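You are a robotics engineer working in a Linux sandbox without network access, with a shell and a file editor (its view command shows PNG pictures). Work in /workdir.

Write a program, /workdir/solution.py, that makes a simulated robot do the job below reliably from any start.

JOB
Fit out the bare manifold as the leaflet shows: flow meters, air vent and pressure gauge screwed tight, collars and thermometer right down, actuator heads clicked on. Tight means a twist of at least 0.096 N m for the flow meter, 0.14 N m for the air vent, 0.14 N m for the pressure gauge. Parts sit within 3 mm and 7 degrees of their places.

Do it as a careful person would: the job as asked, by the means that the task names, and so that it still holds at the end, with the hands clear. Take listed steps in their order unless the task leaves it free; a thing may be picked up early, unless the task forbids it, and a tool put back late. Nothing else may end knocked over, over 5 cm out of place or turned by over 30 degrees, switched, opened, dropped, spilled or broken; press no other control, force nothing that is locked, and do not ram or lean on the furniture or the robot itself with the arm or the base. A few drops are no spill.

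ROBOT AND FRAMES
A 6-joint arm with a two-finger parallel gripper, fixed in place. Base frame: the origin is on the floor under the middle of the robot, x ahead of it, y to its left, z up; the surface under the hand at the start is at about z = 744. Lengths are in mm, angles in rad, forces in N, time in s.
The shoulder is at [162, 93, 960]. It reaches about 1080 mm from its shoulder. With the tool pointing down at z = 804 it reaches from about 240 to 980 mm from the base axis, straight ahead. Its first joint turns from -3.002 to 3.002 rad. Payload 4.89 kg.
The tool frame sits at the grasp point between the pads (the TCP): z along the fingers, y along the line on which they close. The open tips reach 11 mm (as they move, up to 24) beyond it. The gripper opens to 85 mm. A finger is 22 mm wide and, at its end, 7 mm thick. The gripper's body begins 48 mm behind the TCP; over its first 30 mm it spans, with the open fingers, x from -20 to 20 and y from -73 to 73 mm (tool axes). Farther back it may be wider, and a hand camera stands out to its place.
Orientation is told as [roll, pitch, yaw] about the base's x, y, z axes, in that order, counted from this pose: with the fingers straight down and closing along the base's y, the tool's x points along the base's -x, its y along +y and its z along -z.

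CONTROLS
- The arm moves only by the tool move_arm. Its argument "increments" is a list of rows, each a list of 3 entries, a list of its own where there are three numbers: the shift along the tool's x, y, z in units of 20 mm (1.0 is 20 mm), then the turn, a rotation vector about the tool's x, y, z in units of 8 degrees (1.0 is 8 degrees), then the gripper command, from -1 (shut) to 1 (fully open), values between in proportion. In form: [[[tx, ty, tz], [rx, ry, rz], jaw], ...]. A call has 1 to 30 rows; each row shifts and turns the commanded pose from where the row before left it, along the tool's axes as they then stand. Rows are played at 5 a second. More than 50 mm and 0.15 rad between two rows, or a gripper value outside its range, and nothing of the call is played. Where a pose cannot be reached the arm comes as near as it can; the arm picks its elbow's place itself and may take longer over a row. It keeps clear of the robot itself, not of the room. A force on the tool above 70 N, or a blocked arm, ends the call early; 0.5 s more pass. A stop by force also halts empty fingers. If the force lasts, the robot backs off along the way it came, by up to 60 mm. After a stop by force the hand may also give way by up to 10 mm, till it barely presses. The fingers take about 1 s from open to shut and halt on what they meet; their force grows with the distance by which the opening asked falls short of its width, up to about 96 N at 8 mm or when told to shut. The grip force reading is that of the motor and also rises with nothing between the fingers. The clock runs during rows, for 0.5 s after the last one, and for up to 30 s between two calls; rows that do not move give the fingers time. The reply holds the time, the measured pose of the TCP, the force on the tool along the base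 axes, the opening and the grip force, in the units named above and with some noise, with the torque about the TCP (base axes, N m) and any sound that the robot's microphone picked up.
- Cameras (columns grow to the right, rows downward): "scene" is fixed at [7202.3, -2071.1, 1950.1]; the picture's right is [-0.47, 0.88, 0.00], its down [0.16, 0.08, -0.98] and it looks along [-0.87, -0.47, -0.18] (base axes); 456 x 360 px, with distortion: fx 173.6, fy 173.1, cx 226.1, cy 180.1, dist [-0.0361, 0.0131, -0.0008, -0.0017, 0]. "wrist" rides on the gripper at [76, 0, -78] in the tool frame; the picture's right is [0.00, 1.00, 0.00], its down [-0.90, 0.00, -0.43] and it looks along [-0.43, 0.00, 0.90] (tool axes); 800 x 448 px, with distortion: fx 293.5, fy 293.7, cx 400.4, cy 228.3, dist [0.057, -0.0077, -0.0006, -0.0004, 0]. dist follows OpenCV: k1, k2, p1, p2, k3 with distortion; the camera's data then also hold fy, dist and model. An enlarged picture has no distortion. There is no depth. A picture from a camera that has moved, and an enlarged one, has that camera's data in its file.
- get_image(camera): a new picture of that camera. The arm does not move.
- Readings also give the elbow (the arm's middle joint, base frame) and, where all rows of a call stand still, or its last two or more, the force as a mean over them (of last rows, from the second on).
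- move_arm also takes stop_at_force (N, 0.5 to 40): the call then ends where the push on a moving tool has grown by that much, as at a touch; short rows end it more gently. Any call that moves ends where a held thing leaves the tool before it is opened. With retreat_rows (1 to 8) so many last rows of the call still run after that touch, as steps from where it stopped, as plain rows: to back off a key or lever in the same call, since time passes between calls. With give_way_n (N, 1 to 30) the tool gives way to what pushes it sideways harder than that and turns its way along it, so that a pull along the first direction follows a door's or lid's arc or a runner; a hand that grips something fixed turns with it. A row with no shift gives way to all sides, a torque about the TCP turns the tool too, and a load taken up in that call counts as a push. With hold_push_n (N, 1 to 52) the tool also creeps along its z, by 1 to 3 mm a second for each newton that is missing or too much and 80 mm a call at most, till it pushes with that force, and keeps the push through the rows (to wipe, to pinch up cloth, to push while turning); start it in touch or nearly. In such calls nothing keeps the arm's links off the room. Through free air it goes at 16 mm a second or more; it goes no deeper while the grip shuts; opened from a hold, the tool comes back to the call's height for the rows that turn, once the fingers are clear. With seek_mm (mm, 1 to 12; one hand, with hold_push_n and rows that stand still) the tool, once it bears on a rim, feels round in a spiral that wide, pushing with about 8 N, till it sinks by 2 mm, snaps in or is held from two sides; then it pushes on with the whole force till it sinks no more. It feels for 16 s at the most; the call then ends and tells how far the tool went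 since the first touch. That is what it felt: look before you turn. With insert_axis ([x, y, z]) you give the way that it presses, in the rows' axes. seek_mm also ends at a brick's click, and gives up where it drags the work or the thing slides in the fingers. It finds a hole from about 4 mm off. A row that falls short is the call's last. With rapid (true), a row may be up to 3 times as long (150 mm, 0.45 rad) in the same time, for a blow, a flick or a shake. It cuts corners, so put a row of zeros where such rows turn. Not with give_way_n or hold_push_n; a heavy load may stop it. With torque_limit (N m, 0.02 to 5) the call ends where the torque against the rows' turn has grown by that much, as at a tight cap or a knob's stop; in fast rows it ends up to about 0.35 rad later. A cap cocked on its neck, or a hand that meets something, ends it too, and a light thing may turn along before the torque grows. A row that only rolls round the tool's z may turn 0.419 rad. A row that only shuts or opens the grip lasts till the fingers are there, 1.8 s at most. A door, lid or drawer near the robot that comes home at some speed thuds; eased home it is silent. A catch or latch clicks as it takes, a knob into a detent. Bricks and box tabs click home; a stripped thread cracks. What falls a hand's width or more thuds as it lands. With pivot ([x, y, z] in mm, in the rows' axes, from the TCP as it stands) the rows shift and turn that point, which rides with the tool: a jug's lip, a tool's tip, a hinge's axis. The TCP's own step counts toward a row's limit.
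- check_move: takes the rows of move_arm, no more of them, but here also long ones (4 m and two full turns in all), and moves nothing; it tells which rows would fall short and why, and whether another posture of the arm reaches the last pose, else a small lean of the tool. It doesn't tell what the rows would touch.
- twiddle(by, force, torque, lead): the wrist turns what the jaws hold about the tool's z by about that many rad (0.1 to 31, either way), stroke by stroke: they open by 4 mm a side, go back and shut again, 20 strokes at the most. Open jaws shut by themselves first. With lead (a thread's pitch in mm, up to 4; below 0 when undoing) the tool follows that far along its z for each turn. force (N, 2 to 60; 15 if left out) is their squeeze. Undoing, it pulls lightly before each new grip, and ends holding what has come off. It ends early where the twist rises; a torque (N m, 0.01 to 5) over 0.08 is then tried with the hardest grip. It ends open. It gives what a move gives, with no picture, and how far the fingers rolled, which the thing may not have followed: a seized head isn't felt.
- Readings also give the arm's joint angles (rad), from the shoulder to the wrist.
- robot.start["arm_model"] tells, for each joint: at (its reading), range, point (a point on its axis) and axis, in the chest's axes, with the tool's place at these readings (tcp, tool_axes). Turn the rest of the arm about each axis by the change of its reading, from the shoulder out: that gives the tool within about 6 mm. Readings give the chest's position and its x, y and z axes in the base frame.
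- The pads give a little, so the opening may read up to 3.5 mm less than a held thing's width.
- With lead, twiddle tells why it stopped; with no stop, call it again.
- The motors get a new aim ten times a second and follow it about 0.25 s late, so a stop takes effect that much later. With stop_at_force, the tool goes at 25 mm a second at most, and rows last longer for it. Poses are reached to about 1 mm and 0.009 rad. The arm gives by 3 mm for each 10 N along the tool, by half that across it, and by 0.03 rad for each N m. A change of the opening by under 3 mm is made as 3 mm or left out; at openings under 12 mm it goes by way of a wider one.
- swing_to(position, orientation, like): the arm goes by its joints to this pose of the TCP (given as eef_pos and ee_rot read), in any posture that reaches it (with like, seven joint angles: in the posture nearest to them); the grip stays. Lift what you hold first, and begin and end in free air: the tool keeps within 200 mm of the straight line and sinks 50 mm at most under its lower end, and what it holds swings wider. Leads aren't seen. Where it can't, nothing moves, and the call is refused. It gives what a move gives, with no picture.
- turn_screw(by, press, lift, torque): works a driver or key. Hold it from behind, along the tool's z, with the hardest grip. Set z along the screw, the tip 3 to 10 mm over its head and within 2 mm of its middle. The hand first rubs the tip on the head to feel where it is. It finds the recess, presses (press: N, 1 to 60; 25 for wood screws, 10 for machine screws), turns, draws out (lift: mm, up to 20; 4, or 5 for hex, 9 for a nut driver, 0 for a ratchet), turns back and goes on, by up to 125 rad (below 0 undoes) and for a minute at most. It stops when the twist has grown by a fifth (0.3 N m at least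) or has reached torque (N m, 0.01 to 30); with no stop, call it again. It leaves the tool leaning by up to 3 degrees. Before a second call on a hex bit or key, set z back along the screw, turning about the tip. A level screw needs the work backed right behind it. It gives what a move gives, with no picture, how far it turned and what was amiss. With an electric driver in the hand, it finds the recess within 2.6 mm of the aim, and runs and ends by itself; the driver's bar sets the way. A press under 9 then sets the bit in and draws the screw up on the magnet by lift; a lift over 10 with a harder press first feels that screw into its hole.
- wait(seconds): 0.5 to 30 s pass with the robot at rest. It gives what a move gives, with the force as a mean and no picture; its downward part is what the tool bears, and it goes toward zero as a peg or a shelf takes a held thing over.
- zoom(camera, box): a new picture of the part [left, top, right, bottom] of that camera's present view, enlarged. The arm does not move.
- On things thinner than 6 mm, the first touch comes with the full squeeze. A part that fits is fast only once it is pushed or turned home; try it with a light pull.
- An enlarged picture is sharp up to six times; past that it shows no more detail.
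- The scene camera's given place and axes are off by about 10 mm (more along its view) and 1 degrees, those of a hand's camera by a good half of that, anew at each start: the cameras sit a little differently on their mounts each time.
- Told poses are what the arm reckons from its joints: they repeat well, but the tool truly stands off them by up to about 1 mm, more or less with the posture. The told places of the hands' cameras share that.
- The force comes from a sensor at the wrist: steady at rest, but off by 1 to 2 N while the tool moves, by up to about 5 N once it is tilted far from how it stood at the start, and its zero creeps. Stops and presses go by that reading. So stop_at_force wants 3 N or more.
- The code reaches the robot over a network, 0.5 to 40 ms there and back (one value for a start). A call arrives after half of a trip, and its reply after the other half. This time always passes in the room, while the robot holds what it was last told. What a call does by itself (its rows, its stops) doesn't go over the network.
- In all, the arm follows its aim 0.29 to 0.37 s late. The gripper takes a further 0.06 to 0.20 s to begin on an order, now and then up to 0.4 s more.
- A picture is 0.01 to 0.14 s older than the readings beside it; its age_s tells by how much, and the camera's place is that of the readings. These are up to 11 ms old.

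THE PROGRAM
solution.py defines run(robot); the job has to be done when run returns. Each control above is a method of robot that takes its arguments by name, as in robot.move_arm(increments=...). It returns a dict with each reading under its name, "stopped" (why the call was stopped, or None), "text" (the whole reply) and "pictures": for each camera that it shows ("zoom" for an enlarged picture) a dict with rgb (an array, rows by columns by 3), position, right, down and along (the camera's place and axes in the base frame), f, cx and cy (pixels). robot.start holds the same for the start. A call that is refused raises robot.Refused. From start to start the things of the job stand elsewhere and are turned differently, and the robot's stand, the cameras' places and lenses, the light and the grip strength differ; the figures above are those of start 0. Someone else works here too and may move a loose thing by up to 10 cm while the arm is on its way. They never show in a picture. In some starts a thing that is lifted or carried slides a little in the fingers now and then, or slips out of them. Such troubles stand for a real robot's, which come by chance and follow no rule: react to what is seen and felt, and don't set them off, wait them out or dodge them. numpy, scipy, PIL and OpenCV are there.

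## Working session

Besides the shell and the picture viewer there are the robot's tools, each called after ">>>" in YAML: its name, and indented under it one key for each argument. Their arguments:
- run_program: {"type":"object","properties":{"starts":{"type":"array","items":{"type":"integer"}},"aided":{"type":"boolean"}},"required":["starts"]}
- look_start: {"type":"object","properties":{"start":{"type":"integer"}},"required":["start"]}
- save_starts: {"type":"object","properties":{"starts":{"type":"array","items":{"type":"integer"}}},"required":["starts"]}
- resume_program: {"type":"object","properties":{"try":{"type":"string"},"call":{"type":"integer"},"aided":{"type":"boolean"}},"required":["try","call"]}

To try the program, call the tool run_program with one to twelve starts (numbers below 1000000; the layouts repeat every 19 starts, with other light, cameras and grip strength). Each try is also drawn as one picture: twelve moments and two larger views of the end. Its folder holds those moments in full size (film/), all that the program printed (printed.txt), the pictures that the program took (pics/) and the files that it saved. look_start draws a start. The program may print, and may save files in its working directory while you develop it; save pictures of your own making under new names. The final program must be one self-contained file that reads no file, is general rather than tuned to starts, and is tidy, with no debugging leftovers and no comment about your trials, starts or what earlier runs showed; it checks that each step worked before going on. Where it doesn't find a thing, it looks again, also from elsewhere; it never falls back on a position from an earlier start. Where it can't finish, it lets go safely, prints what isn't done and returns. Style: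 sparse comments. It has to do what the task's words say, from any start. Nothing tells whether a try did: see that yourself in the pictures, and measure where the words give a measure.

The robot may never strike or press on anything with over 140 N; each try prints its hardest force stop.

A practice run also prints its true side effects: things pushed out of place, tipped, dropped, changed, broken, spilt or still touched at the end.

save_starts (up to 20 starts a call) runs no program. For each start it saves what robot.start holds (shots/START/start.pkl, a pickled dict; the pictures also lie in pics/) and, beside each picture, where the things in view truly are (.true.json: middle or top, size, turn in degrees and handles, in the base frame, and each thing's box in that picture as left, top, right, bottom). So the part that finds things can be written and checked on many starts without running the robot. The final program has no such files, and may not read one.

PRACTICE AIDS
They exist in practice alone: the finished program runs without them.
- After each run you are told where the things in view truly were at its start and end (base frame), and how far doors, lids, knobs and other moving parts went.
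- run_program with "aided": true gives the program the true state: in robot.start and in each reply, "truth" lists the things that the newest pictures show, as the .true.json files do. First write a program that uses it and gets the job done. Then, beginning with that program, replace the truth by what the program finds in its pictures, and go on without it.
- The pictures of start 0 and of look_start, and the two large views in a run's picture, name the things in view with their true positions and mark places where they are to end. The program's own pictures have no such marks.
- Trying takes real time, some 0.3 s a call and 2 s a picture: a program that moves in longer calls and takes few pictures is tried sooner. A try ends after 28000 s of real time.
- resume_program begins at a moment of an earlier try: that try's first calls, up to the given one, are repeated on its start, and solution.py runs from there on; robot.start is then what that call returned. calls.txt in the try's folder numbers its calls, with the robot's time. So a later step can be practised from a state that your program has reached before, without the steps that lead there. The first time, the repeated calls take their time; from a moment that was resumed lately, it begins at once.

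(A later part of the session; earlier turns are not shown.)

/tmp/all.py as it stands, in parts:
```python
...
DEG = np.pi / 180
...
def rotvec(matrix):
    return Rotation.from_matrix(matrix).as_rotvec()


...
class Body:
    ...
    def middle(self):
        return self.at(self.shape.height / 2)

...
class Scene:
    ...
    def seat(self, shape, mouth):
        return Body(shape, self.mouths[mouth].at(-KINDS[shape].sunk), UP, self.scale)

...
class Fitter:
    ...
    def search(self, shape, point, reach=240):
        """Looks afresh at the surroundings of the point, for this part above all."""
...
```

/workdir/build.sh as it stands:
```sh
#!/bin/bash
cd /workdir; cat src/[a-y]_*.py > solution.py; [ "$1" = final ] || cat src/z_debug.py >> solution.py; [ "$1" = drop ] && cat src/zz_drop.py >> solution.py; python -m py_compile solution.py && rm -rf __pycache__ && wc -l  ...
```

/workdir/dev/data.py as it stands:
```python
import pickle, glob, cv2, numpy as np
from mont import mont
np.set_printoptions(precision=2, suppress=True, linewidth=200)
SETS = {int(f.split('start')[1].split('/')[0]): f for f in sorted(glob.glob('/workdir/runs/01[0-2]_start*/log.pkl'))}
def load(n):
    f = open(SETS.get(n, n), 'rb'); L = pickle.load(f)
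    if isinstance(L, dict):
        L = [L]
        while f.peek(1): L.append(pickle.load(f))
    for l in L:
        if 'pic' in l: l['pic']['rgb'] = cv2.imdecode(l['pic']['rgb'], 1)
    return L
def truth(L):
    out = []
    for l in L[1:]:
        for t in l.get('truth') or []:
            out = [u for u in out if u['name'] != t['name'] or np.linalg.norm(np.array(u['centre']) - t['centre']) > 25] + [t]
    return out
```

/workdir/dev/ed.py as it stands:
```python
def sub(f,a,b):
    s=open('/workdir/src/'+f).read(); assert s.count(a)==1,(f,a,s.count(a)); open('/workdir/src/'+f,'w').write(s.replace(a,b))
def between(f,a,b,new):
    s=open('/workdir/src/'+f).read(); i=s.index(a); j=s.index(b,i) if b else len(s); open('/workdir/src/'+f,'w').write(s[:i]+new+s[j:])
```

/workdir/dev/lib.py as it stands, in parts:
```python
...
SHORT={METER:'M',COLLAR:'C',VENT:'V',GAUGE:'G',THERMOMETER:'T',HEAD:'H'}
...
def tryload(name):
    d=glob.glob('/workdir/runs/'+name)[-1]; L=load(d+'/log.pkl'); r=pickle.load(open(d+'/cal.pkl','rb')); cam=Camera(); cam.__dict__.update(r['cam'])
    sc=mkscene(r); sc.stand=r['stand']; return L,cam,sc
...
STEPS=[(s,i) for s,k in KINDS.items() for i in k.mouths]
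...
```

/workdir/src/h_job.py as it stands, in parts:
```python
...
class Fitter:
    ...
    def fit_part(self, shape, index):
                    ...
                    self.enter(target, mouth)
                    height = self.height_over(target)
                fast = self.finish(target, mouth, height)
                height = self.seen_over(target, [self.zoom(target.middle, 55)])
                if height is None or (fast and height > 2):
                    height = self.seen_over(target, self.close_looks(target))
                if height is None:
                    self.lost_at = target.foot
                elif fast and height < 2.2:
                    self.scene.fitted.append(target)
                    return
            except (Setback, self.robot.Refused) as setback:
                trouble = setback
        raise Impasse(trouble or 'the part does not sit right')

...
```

```bash
cd /workdir; for s in 86 87 89; do echo == $s; n=$(grep -E "mv .*(above|70|blocked|force)" runs/028_start$s/log.txt | grep -iE "stopped in row [0-9]+: [^FTi]" | grep -v "left the tool" | head -1 | awk '{print $1}'); ./lg 028_start$s $((n-9)) $((n+8)) 'pic '; done
```

```text
== 86
 0 0.0 > survey 
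 2 0.0 mv 11 [157.5, -422.4, 1134.8] q6 -0.44 F [0.1 0. -0.5] Tz 0.0 gap 85.2 0
 6 3.9 mv 9 [406.4, -592.3, 1093.6] q6 0.88 F [0.1 0.8 -0.1] Tz 0.03 gap 85.2 0
== 87
 0 0.0 > survey 
 2 0.0 mv 12 [96.7, -542.0, 1133.3] q6 -0.36 F [0.2 0.1 -0.1] Tz -0.01 gap 85.3 0
 6 4.1 mv 9 [315.7, -693.2, 1076.5] q6 0.89 F [-0.2 0.3 0.4] Tz -0.01 gap 85.3 0
== 89
 0 0.0 > survey 
 2 0.0 mv 7 [438.8, -333.2, 1134.2] q6 -0.34 F [0. -0.1 -0.4] Tz 0.0 gap 85.1 0
 6 3.0 mv 10 [742.4, -236.5, 1091.7] q6 0.89 F [-0.3 -0.7 -0.2] Tz 0.01 gap 85.1 0
```

```bash
cd /workdir; ./lg 028_start83 482 530 'pic | mv [0-9][0-9] .* 0$|^ *[0-9]+ +[0-9.]+ +<[a-z]' | head -24;  ./lg 028_start85 333 380 'pic | mv |^ *[0-9]+ +[0-9.]+ +<[a-z]' | head -8; ./lg 028_start86 331 380 'pic | mv |^ *[0-9]+ +[0-9.]+ +<[a-z]' | head -8; for s in 86 87; do grep -E "fit_part|lay_down|press_head" runs/028_start$s/log.txt | awk '{printf "%s:%s%s ", $1, $4, $6}'; echo; done
```

```text
 483 726.0 < inspect [<thermometer [277.3 -436.7 753.8] lean 0 az -107 s0.77> [V56 V57]]
 483 726.0 > pick 
 485 726.0 mv 7 [277.4, -437.2, 834.8] q6 -0.12 F [-0.3 0.6 -0.5] Tz 0.02 gap 50.8 0
 489 734.4 mv 1 [277.4, -436.6, 778.2] q6 -0.12 F [-0.8 0.8 -0.1] Tz 0.0 gap 0.0 67
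 489 735.8 !! pick the part has left the fingers
 489 735.8 > recover 
 491 736.8 mv 1 [277.4, -436.6, 778.2] q6 -0.12 F [-0.7 0.6 -0.3] Tz -0.01 gap 7.9 0
 493 737.8 mv 8 [277.6, -437.2, 843.2] q6 -0.12 F [-0.8 0.5 -1.1] Tz -0.01 gap 7.9 0
 493 740.0 > search [thermometer [277.4 -436.6 778.2]]
 494 740.0 mv 1 [277.6, -437.2, 843.2] q6 -0.12 F [-0.8 0.5 -0.9] Tz -0.01 gap 85.1 0
 496 742.0 mv 9 [307.0, -393.8, 1013.4] q6 0.93 F [-0.5 0.6 -0.6] Tz 0.0 gap 85.1 0
 511 756.8 short row 2, 3 (row 2: the arm can't take that pose from this posture; short by 28.0 mm and 0.087 rad; no clear posture reaches the last pose from here; it 
 512 756.8 short row 2, 3 (row 2: the arm can't take that pose from this posture; short by 28.0 mm and 0.087 rad; no clear posture reaches the last pose from here; it 
 513 756.8 short row 7, 8 (row 7: the arm can't take that pose from this posture; short by 39.0 mm and 0.401 rad; no clear posture reaches the last pose from here; it 
 515 756.8 mv 4 [209.7, -297.8, 1005.9] q6 -0.61 F [-1. 0.9 -1.4] Tz 0.06 gap 85.1 0
 519 760.3 mv 7 [343.2, -411.4, 911.3] q6 0.37 F [-1.3 1.4 -0.5] Tz 0.04 gap 85.1 0
 525 775.8 < inspect [<thermometer [342.4 -412.8 753.4] lean 180 az 48 s0.61> [V64 V65]]
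 525 775.8 > pick 
 334 507.9 < inspect [<collar [871.7 -286.6 755.7] lean 0 az -8 s0.80> [V41 V42]]
 334 507.9 > pick 
 340 519.9 !! pick the part has left the fingers
 340 519.9 > recover 
 344 524.3 > search [collar [871.8 -286.7 774.1]]
 373 552.0 < inspect [<collar [920.4 -268.3 755.7] lean 0 az -4 s0.81> [V49 V50]]
 373 552.0 > pick 
 380 565.6 < pick True
 332 515.9 < inspect [<collar [755.6 -58. 756.3] lean 0 az -8 s0.68> [V36 V37]]
 332 515.9 > pick 
 338 527.6 !! pick the part has left the fingers
 338 527.6 > recover 
 342 532.2 > search [collar [755.3 -57.9 775.2]]
 371 559.6 < inspect [<collar [708.6 1.7 755.5] lean 0 az -10 s0.70> [V44 V45]]
 371 559.6 > pick 
 378 572.7 < pick True
58:fit_partmeter 109:fit_partmeter 199:fit_partmeter 294:fit_part0] 324:fit_part1] 394:fit_part2] 425:fit_partvent 476:fit_partgauge 527:fit_part5] 556:fit_parthead 571:lay_down 592:lay_down 633:press_head 650:fit_parthead 685:press_head 701:fit_parthead 734:press_head 
58:fit_partmeter 110:fit_partmeter 190:fit_partmeter 274:fit_part0] 309:fit_part1] 347:fit_part2] 377:fit_partvent 431:fit_partgauge 486:fit_part5] 519:fit_parthead 553:press_head 572:fit_parthead 587:lay_down 628:press_head 654:press_head 677:press_head 700:press_head 723:fit_parthead 758:press_head 
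```

```bash
cd /workdir; grep -h -o "stopped.*" runs/028_start8[679]/log.txt | sed 's/row [0-9]*//' | cut -c1-90 | sort | uniq -c; ./lg 028_start87 612 723 'pic |gap [0-9.]* 0$' | head -50; ./lg 028_start87 632 645; ./lg 028_start87 704 718
```

```text
     48 stopped in : FORCE
     16 stopped in : TORQUE
      4 stopped in : it sank and bears again, or is held from two sides
      3 stopped in : the force on the tool passed its limit at 70 N (the readings are from after t
      2 stopped in : the held thing left the tool
 613 944.8 < find_in_hand <head [434.9 -485.9 874.3] lean 1 az 18 s0.79>
 613 944.8 > enter 
 614 944.8 mv 16 stop_a=5 [429.6, -487.2, 862.6] q6 -1.64 F [-0.1 -0.4 -0.5] Tz 0.01 gap 42.4 39 SIR 13: FORCE
 614 948.2 > push_home 
 615 948.2 mv 3 [429.6, -487.1, 862.6] q6 -1.64 F [-1.2 -0.3 5.8] Tz 0.0 gap 42.4 39
 616 949.4 mv 3 [429.9, -487.3, 862.3] q6 -1.63 F [-3.4 3.9 18.3] Tz 0.03 gap 42.4 39
 617 950.6 mv 3 [430.2, -487.0, 861.4] q6 -1.64 F [-4.2 3.2 22.3] Tz 0.06 gap 42.4 39
 618 951.8 mv 2 [429.9, -486.8, 859.6] q6 -1.64 F [-4.3 2.2 23.2] Tz 0.11 gap 42.4 40
 619 952.8 mv 2 [429.8, -486.6, 859.4] q6 -1.64 F [-1.7 1.2 25.5] Tz 0.11 gap 42.4 39
 620 953.9 mv 2 [429.7, -486.6, 859.3] q6 -1.64 F [-1.1 1.5 28. ] Tz 0.09 gap 42.4 40
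 621 954.9 mv 4 [429.7, -486.5, 859.3] q6 -1.64 F [2.6 -1.6 12.2] Tz -0.14 gap 42.4 39
 622 956.3 mv 2 [429.7, -486.5, 859.3] q6 -1.64 F [1.5 -1.7 8.5] Tz 0.01 gap 42.4 39
 623 957.3 mv 2 [429.7, -486.5, 859.3] q6 -1.64 F [2.9 -4.2 4. ] Tz -0.06 gap 42.4 39
 626 962.0 < finish False
 628 963.0 < seen_over 7.09
 628 963.0 > press_head 
 633 969.6 mv 12 stop_a=5 [434.0, -486.5, 905.8] q6 -0.03 F [0.3 -0.4 1.2] Tz 0.01 gap 21.1 0 SIR 8: FORCE
 635 972.8 mv 3 [434.9, -486.6, 905.0] q6 -0.03 F [0.6 2.7 15. ] Tz 0.03 gap 21.6 2
 636 974.0 mv 3 [436.0, -486.2, 904.5] q6 -0.03 F [3.9 1.6 20.8] Tz 0.02 gap 22.0 3
 637 975.2 mv 3 [436.7, -486.7, 902.1] q6 -0.03 F [4.8 0.6 25.7] Tz -0.04 gap 23.9 14
 638 977.1 mv 3 [437.1, -486.9, 902.0] q6 -0.03 F [2.7 3.1 34.7] Tz -0.02 gap 24.4 15
 639 978.3 mv 3 [437.3, -487.2, 901.4] q6 -0.03 F [1.7 1.1 40.9] Tz -0.02 gap 24.8 16
 640 979.5 mv 3 [435.7, -486.3, 900.2] q6 -0.03 F [-6.8 4.2 5.1] Tz 0.03 gap 21.6 7 heard: snap  (the readings are from after the stop)
 641 980.6 mv 2 [437.6, -486.9, 901.9] q6 -0.03 F [1.1 0.4 1.3] Tz 0.0 gap 21.1 0  SIR 1: the held thing left the tool
 642 981.6 mv 1 [437.5, -486.9, 901.9] q6 -0.03 F [0.1 -0.4 0.1] Tz 0.01 gap 28.4 0 
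 644 982.7 mv 8 [436.5, -486.3, 966.6] q6 -0.03 F [-0.2 -0.4 -0.1] Tz 0.0 gap 28.4 0 
 644 984.9 < finish True
 646 985.9 < seen_over 3.90
 648 985.9 mv 5 [435.4, -485.7, 1007.4] q6 0.42 F [-0.1 0.3 0. ] Tz -0.03 gap 28.4 0 
 652 988.6 mv 11 [469.7, -496.9, 1001.7] q6 -0.78 F [0. 0. 0.1] Tz 0.02 gap 28.4 0 
 654 992.5 < seen_over 2.45
 654 992.5 > press_head 
 655 992.5 mv 1 [469.7, -496.9, 1001.7] q6 -0.78 F [-0.1 -0.2 0.1] Tz 0.02 gap 21.1 0 
 657 993.6 mv 8 [433.7, -486.4, 970.5] q6 -0.04 F [0.4 -0.4 0.3] Tz 0.01 gap 21.1 0 
 658 995.8 mv 7 [433.6, -486.7, 907.4] q6 -0.04 F [-0.4 0.2 0. ] Tz 0.02 gap 21.1 0 
 659 997.9 mv 9 stop_a=5 [433.7, -486.7, 898.1] q6 -0.04 F [-0.1 -0.1 0.5] Tz 0.03 gap 21.6 0  SIR 9: FORCE
 660 1000.2 mv 3 [433.7, -486.6, 898.0] q6 -0.04 F [-0.5 1.5 6.4] Tz 0.02 gap 21.6 0 
 661 1001.4 mv 3 [433.4, -486.8, 897.8] q6 -0.04 F [-1.6 2.8 15.5] Tz 0.01 gap 21.6 1 
 662 1002.6 mv 3 [433.5, -486.8, 897.8] q6 -0.04 F [-3.1 2.8 24.2] Tz 0.0 gap 22.0 2 
 663 1003.8 mv 4 [433.4, -486.7, 897.9] q6 -0.04 F [-0.1 -1.2 10.7] Tz 0.01 gap 21.6 0 
 664 1005.2 mv 3 [433.1, -486.9, 897.8] q6 -0.04 F [1.3 -0.7 4.2] Tz 0.03 gap 21.6 0 
 665 1006.5 mv 1 [433.2, -486.8, 897.9] q6 -0.04 F [-0.4 0.2 0.2] Tz 0.01 gap 28.4 0 
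 667 1007.9 mv 8 [432.8, -486.1, 960.5] q6 -0.04 F [-0.4 0. -0.4] Tz 0.01 gap 28.4 0 
 667 1010.1 < finish True
 669 1011.1 < seen_over 3.28
 671 1011.1 mv 5 [435.4, -485.5, 1007.0] q6 0.42 F [-0.7 0.3 -0.2] Tz -0.02 gap 28.4 0 
 675 1013.8 mv 11 [469.1, -496.7, 1002.0] q6 -0.78 F [-1.1 0.1 -0.3] Tz 0.0 gap 28.4 0 
 677 1017.7 < seen_over 2.40
 677 1017.7 > press_head 
 678 1017.7 mv 1 [469.1, -496.7, 1002.1] q6 -0.78 F [-1.1 0.3 0.1] Tz 0.01 gap 21.1 0 
 632 967.5 mv 7 [434.0, -486.3, 912.3] q6 -0.04 F [0. -0.4 0.3] Tz 0.01 gap 20.9 0
 633 969.6 mv 12 stop_a=5 [434.0, -486.5, 905.8] q6 -0.03 F [0.3 -0.4 1.2] Tz 0.01 gap 21.1 0 SIR 8: FORCE
 634 971.6 mv 3 [434.0, -486.5, 905.5] q6 -0.03 F [-0.6 0.6 6.8] Tz 0.02 gap 21.1 0
 635 972.8 mv 3 [434.9, -486.6, 905.0] q6 -0.03 F [0.6 2.7 15. ] Tz 0.03 gap 21.6 2
 636 974.0 mv 3 [436.0, -486.2, 904.5] q6 -0.03 F [3.9 1.6 20.8] Tz 0.02 gap 22.0 3
 637 975.2 mv 3 [436.7, -486.7, 902.1] q6 -0.03 F [4.8 0.6 25.7] Tz -0.04 gap 23.9 14
 638 977.1 mv 3 [437.1, -486.9, 902.0] q6 -0.03 F [2.7 3.1 34.7] Tz -0.02 gap 24.4 15
 639 978.3 mv 3 [437.3, -487.2, 901.4] q6 -0.03 F [1.7 1.1 40.9] Tz -0.02 gap 24.8 16
 640 979.5 mv 3 [435.7, -486.3, 900.2] q6 -0.03 F [-6.8 4.2 5.1] Tz 0.03 gap 21.6 7 heard: snap  (the readings are from after the stop)
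 641 980.6 mv 2 [437.6, -486.9, 901.9] q6 -0.03 F [1.1 0.4 1.3] Tz 0.0 gap 21.1 0  SIR 1: the held thing left the tool
 642 981.6 mv 1 [437.5, -486.9, 901.9] q6 -0.03 F [0.1 -0.4 0.1] Tz 0.01 gap 28.4 0 
 644 982.7 mv 8 [436.5, -486.3, 966.6] q6 -0.03 F [-0.2 -0.4 -0.1] Tz 0.0 gap 28.4 0 
 644 984.9 < finish True
 704 1046.1 mv 7 [433.6, -486.6, 908.6] q6 -0.04 F [-0.1 -0.1 -0.1] Tz 0.0 gap 21.1 0 
 705 1048.2 mv 9 stop_a=5 [433.7, -486.6, 897.7] q6 -0.03 F [0. 0.1 0.6] Tz 0.01 gap 21.1 0  SIR 9: FORCE
 706 1050.6 mv 3 [433.7, -486.6, 897.6] q6 -0.03 F [-0.4 1.1 6.4] Tz -0.01 gap 21.1 0 
 707 1051.8 mv 3 [433.7, -486.7, 897.5] q6 -0.03 F [-1.6 3.1 15.5] Tz 0.01 gap 21.6 1 
 708 1053.0 mv 3 [433.4, -486.7, 897.5] q6 -0.03 F [-0.2 3.3 23.9] Tz 0.01 gap 22.0 2 
 709 1054.2 mv 4 [433.7, -486.5, 897.6] q6 -0.03 F [-0.3 -1.3 10.5] Tz 0.01 gap 21.1 0 
 710 1055.7 mv 3 [433.5, -486.5, 897.6] q6 -0.03 F [1.6 -0.6 4.1] Tz 0.01 gap 21.1 0 
 711 1056.9 mv 1 [433.6, -486.5, 897.7] q6 -0.03 F [-0.2 0.2 -0.2] Tz 0.01 gap 28.4 0 
 713 1058.5 mv 8 [433.8, -485.8, 960.8] q6 -0.03 F [0.1 0.1 -0.3] Tz -0.01 gap 28.4 0 
 713 1060.8 < finish True
 715 1061.8 pic 85
 715 1061.8 < seen_over 3.38
 717 1061.8 mv 5 [435.0, -485.3, 1007.1] q6 0.42 F [-0.2 0.1 -0.5] Tz -0.01 gap 28.4 0 
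```

```bash
cd /workdir/dev; cat > so.py <<'E'
import re,glob,numpy as np
from collections import defaultdict
D=defaultdict(list)
for f in sorted(glob.glob('/workdir/runs/0*/log.txt')):
    run=f.split('/')[3]
    if int(run[:3])<17: continue
    for l in open(f):
        m=re.search(r'> fit_part \[(.*) \d\]',l)
        if m: part=m[1].split()[-1]; fin=None
        m=re.search(r'< finish (\w+)',l)
        if m: fin=m[1]; k=0
        if '> recover' in l: fin=None
        m=re.search(r'< seen_over (\S+)',l)
        if m and fin:
            D[part,fin,k].append((99 if m[1]=='None' else float(m[1]),run[:3]+run[-2:])); k+=1
for k,v in sorted(D.items()):
    v.sort(); x=np.array([a for a,_ in v]); print(k,len(v),np.percentile(x,[0,10,50,90]).round(1),v[-5:] if k[1]=='True' else v[:3])
E
python so.py
```

```text
('collar', 'True', 0) 144 [-1.7 -0.9  0.2  1. ] [(1.31, '02857'), (1.34, '02887'), (1.47, '01852'), (1.55, '02438'), (3.3, '01753')]
('collar', 'True', 1) 1 [-1.3 -1.3 -1.3 -1.3] [(-1.28, '01753')]
('gauge', 'False', 0) 11 [-6.8 99.  99.  99. ] [(-6.79, '01944'), (99, '01944'), (99, '01944')]
('gauge', 'False', 1) 10 [-7.7 -6.6 -3.3 -2.2] [(-7.7, '01944'), (-6.5, '01944'), (-5.14, '01944')]
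('gauge', 'True', 0) 49 [-2.  -1.6 -0.6  0.1] [(0.11, '02882'), (0.24, '02571'), (0.5, '02576'), (1.47, '02857'), (1.69, '02557')]
('head', 'False', 0) 26 [0.3 3.1 5.  6.5] [(0.34, '02887'), (1.35, '02887'), (2.82, '02889')]
('head', 'True', 0) 140 [-0.9 -0.1  0.4  1.6] [(3.59, '02887'), (3.9, '02887'), (99, '01846'), (99, '02569'), (99, '02888')]
('head', 'True', 1) 9 [-1.1 -0.1  1.2  2.5] [(1.22, '02879'), (1.86, '02887'), (2.4, '02887'), (2.45, '02887'), (2.58, '02887')]
('meter', 'True', 0) 146 [-1.4 -0.5  0.4  1.3] [(1.94, '02884'), (2.37, '02557'), (2.37, '02857'), (3.0, '02857'), (3.2, '02557')]
('meter', 'True', 1) 4 [0.2 0.2 0.4 0.5] [(0.18, '02557'), (0.34, '02557'), (0.52, '02857'), (0.54, '02857')]
('thermometer', 'True', 0) 49 [-3.2 -1.1  0.1  0.7] [(0.72, '02571'), (0.78, '02886'), (1.0, '01850'), (1.45, '02572'), (1.86, '02569')]
('vent', 'True', 0) 50 [-1.1 -0.4  0.2  1.1] [(1.06, '02882'), (1.17, '02883'), (1.45, '02576'), (99, '02557'), (99, '02857')]
('vent', 'True', 1) 2 [-0.1 -0.1  0.1  0.2] [(-0.11, '02557'), (0.23, '02857')]
```

```bash
cd /workdir; grep -E "fit_part|seen_over|finish" runs/028_start87/log.txt | awk '{printf "%s %s %s | ", $4, $5, ($4=="fit_part"?$6:"")}'; echo; grep -h "heard" runs/028_start8[79]/log.txt | sed 's/  */ /g' | cut -c1-140; ./lg 028_start87 540 571 'pic '; cd dev; python - <<'E'
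from lib import *
L,cam,sc=tryload('028_start87')
print(sc.scale,sc.table,cam.shift,rotvec(cam.twist)/DEG)
for s in STEPS: print(SHORT[s[0]],sc.seat(*s).middle.round(1))
E
```

```text
fit_part [flow meter | finish True  | seen_over 0.45  | fit_part [flow meter | finish True  | seen_over 0.51  | fit_part [flow meter | finish True  | seen_over 0.92  | fit_part [collar 0] | finish True  | seen_over 0.49  | fit_part [collar 1] | finish True  | seen_over -1.34  | fit_part [collar 2] | finish True  | seen_over 1.34  | fit_part [air vent | finish True  | seen_over -0.10  | fit_part [pressure gauge | finish True  | seen_over 0.07  | fit_part [thermometer 5] | finish True  | seen_over 0.17  | fit_part [actuator head | finish False  | seen_over 0.34  | finish True  | seen_over 1.33  | fit_part [actuator head | finish False  | seen_over 7.09  | finish True  | seen_over 3.90  | seen_over 2.45  | finish True  | seen_over 3.28  | seen_over 2.40  | finish True  | seen_over 3.59  | seen_over 2.58  | finish True  | seen_over 3.38  | seen_over 1.86  | fit_part [actuator head | finish False  | seen_over 1.35  | finish True  | seen_over 1.44  | 
 564 868.2 mv 2 [473.9, -445.6, 897.4] q6 -0.03 F [-0.5 0.8 34.1] Tz -0.02 gap 17.6 3 heard: snap
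 640 979.5 mv 3 [435.7, -486.3, 900.2] q6 -0.03 F [-6.8 4.2 5.1] Tz 0.03 gap 21.6 7 heard: snap stops so far: 1, the hardest at 70 N stopped
 768 1137.2 mv 3 [514.4, -403.6, 897.3] q6 -0.02 F [-0.4 2. 28.4] Tz 0.01 gap 19.6 2 heard: snap stops so far: 1, the hardest at 70 N
 509 753.8 mv 3 [494.9, -458.7, 879.9] q6 -0.02 F [-2.2 3.2 26.6] Tz -0.02 gap 19.1 2 heard: snap
 559 820.1 mv 3 [455.8, -492.8, 880.2] q6 -0.02 F [ 0.4 -0.7 1.6] Tz 0.01 gap 18.4 0 heard: snap stops so far: 1, the hardest at 70 N stoppe
 607 882.9 mv 3 [535.1, -425.0, 880.3] q6 -0.01 F [-2.4 3.1 27.4] Tz 0.11 gap 16.3 0 heard: snap stops so far: 1, the hardest at 70 N
 540 837.7 mv 3 [469.1, -450.8, 867.2] q6 0.92 F [-1.5 -0.4 5.8] Tz 0.11 gap 42.8 40
 541 838.9 mv 3 [468.3, -450.9, 866.5] q6 0.92 F [-4.1 0. 17. ] Tz 0.13 gap 42.8 39
 542 840.1 mv 3 [467.9, -450.9, 864.4] q6 0.92 F [-6.2 -1.3 17.6] Tz 0.17 gap 42.8 40
 543 841.3 mv 3 [467.6, -450.7, 862.9] q6 0.91 F [-5.9 -2.7 23.4] Tz 0.28 gap 42.8 39
 544 842.5 mv 2 [467.6, -450.7, 862.9] q6 0.91 F [-4.2 -0.2 26.1] Tz 0.14 gap 42.8 40
 545 843.6 mv 2 [467.4, -450.7, 862.8] q6 0.91 F [-1.5 -0.8 28.5] Tz 0.11 gap 42.8 39
 546 844.6 mv 4 [467.3, -450.8, 862.8] q6 0.91 F [2. -0.7 12.2] Tz -0.01 gap 42.8 39
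 547 846.0 mv 2 [467.3, -450.8, 862.8] q6 0.91 F [2.7 0.8 8.2] Tz 0.12 gap 42.8 39
 548 847.0 mv 2 [467.3, -450.8, 862.8] q6 0.91 F [2.6 -0.5 4. ] Tz 0.4 gap 42.8 39
 549 848.0 mv 1 [466.6, -450.4, 861.3] q6 0.91 F [0.4 0.4 0.4] Tz 0.13 gap 49.6 0
 551 849.3 mv 8 [438.5, -480.0, 911.5] q6 0.85 F [0.4 0.9 0.3] Tz 0.07 gap 49.6 0
 551 851.5 < finish False
 553 852.5 < seen_over 0.34
 553 852.5 > press_head 
 554 852.5 mv 1 [438.5, -480.0, 911.5] q6 0.85 F [0.7 0.6 0.1] Tz 0.11 gap 21.6 0
 556 854.0 mv 15 [474.2, -444.9, 967.4] q6 -0.03 F [-0.4 0.2 1.6] Tz 0.01 gap 21.6 0
 557 857.6 mv 7 [474.3, -445.1, 905.1] q6 -0.03 F [-0.2 0.3 0.3] Tz 0.0 gap 21.6 0
 558 859.6 mv 8 stop_a=5 [473.8, -444.9, 901.7] q6 -0.03 F [0.2 0.2 0.6] Tz 0.01 gap 21.6 0 SIR 6: FORCE
 559 861.3 mv 3 [473.8, -444.9, 901.7] q6 -0.03 F [-0.7 1.4 7. ] Tz 0.03 gap 21.6 0
 560 862.5 mv 3 [473.9, -445.0, 901.6] q6 -0.03 F [-1.3 2.8 15.9] Tz 0.01 gap 21.6 1
 561 863.7 mv 3 [473.8, -445.7, 900.2] q6 -0.03 F [-1.1 0.5 21.4] Tz 0.05 gap 26.0 3
 562 865.7 mv 3 [473.9, -446.1, 901.0] q6 -0.03 F [-1.8 2.3 30.6] Tz 0.03 gap 17.6 2
 563 866.9 mv 3 [473.9, -446.2, 900.9] q6 -0.03 F [-1. 2. 36.8] Tz 0.03 gap 17.6 2
 564 868.2 mv 2 [473.9, -445.6, 897.4] q6 -0.03 F [-0.5 0.8 34.1] Tz -0.02 gap 17.6 3 heard: snap
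 565 869.2 mv 5 [474.0, -445.5, 897.5] q6 -0.03 F [2.5 -1.7 14.5] Tz 0.01 gap 17.6 2
 566 870.8 mv 3 [474.1, -445.4, 897.6] q6 -0.03 F [3.2 -3.6 5.9] Tz 0.04 gap 17.2 0
 567 872.0 mv 2 [474.9, -444.8, 897.6] q6 -0.03 F [0.7 0.6 1.5] Tz 0.0 gap 21.1 0 SIR 2: the held thing left the tool
 568 873.4 mv 1 [474.9, -444.7, 897.6] q6 -0.03 F [0.3 0.2 0.5] Tz 0.0 gap 28.0 0
 570 874.4 mv 8 [474.7, -444.9, 962.8] q6 -0.03 F [0. 0. -0.2] Tz 0.0 gap 28.0 0
 570 876.7 < finish True
1.0846474477861687 738.1196948320163 [-1.29  2.02  6.82] [ 0.1  -0.19 -0.15]
M [ 588.9 -476.4  885.1]
M [ 548.9 -517.7  885.1]
M [ 508.9 -559.   885.1]
C [ 588.9 -476.4  877.3]
C [ 548.9 -517.7  877.3]
C [ 508.9 -559.   877.3]
V [ 461.6 -607.8  883.5]
G [ 383.9 -537.9  837.4]
T [ 632.3 -431.7  867.3]
H [ 473.9 -445.   848.8]
H [ 433.9 -486.3  848.8]
H [ 513.9 -403.7  848.8]
```

```bash
cd /workdir/dev; python - <<'E'
from ed import *
sub('h_job.py',"elif fast and height < 2.2:","elif fast and height < (4 if self.arm.clicked else 2.5):")
E
cd ..; ./build.sh
```

```text
1745 solution.py
```

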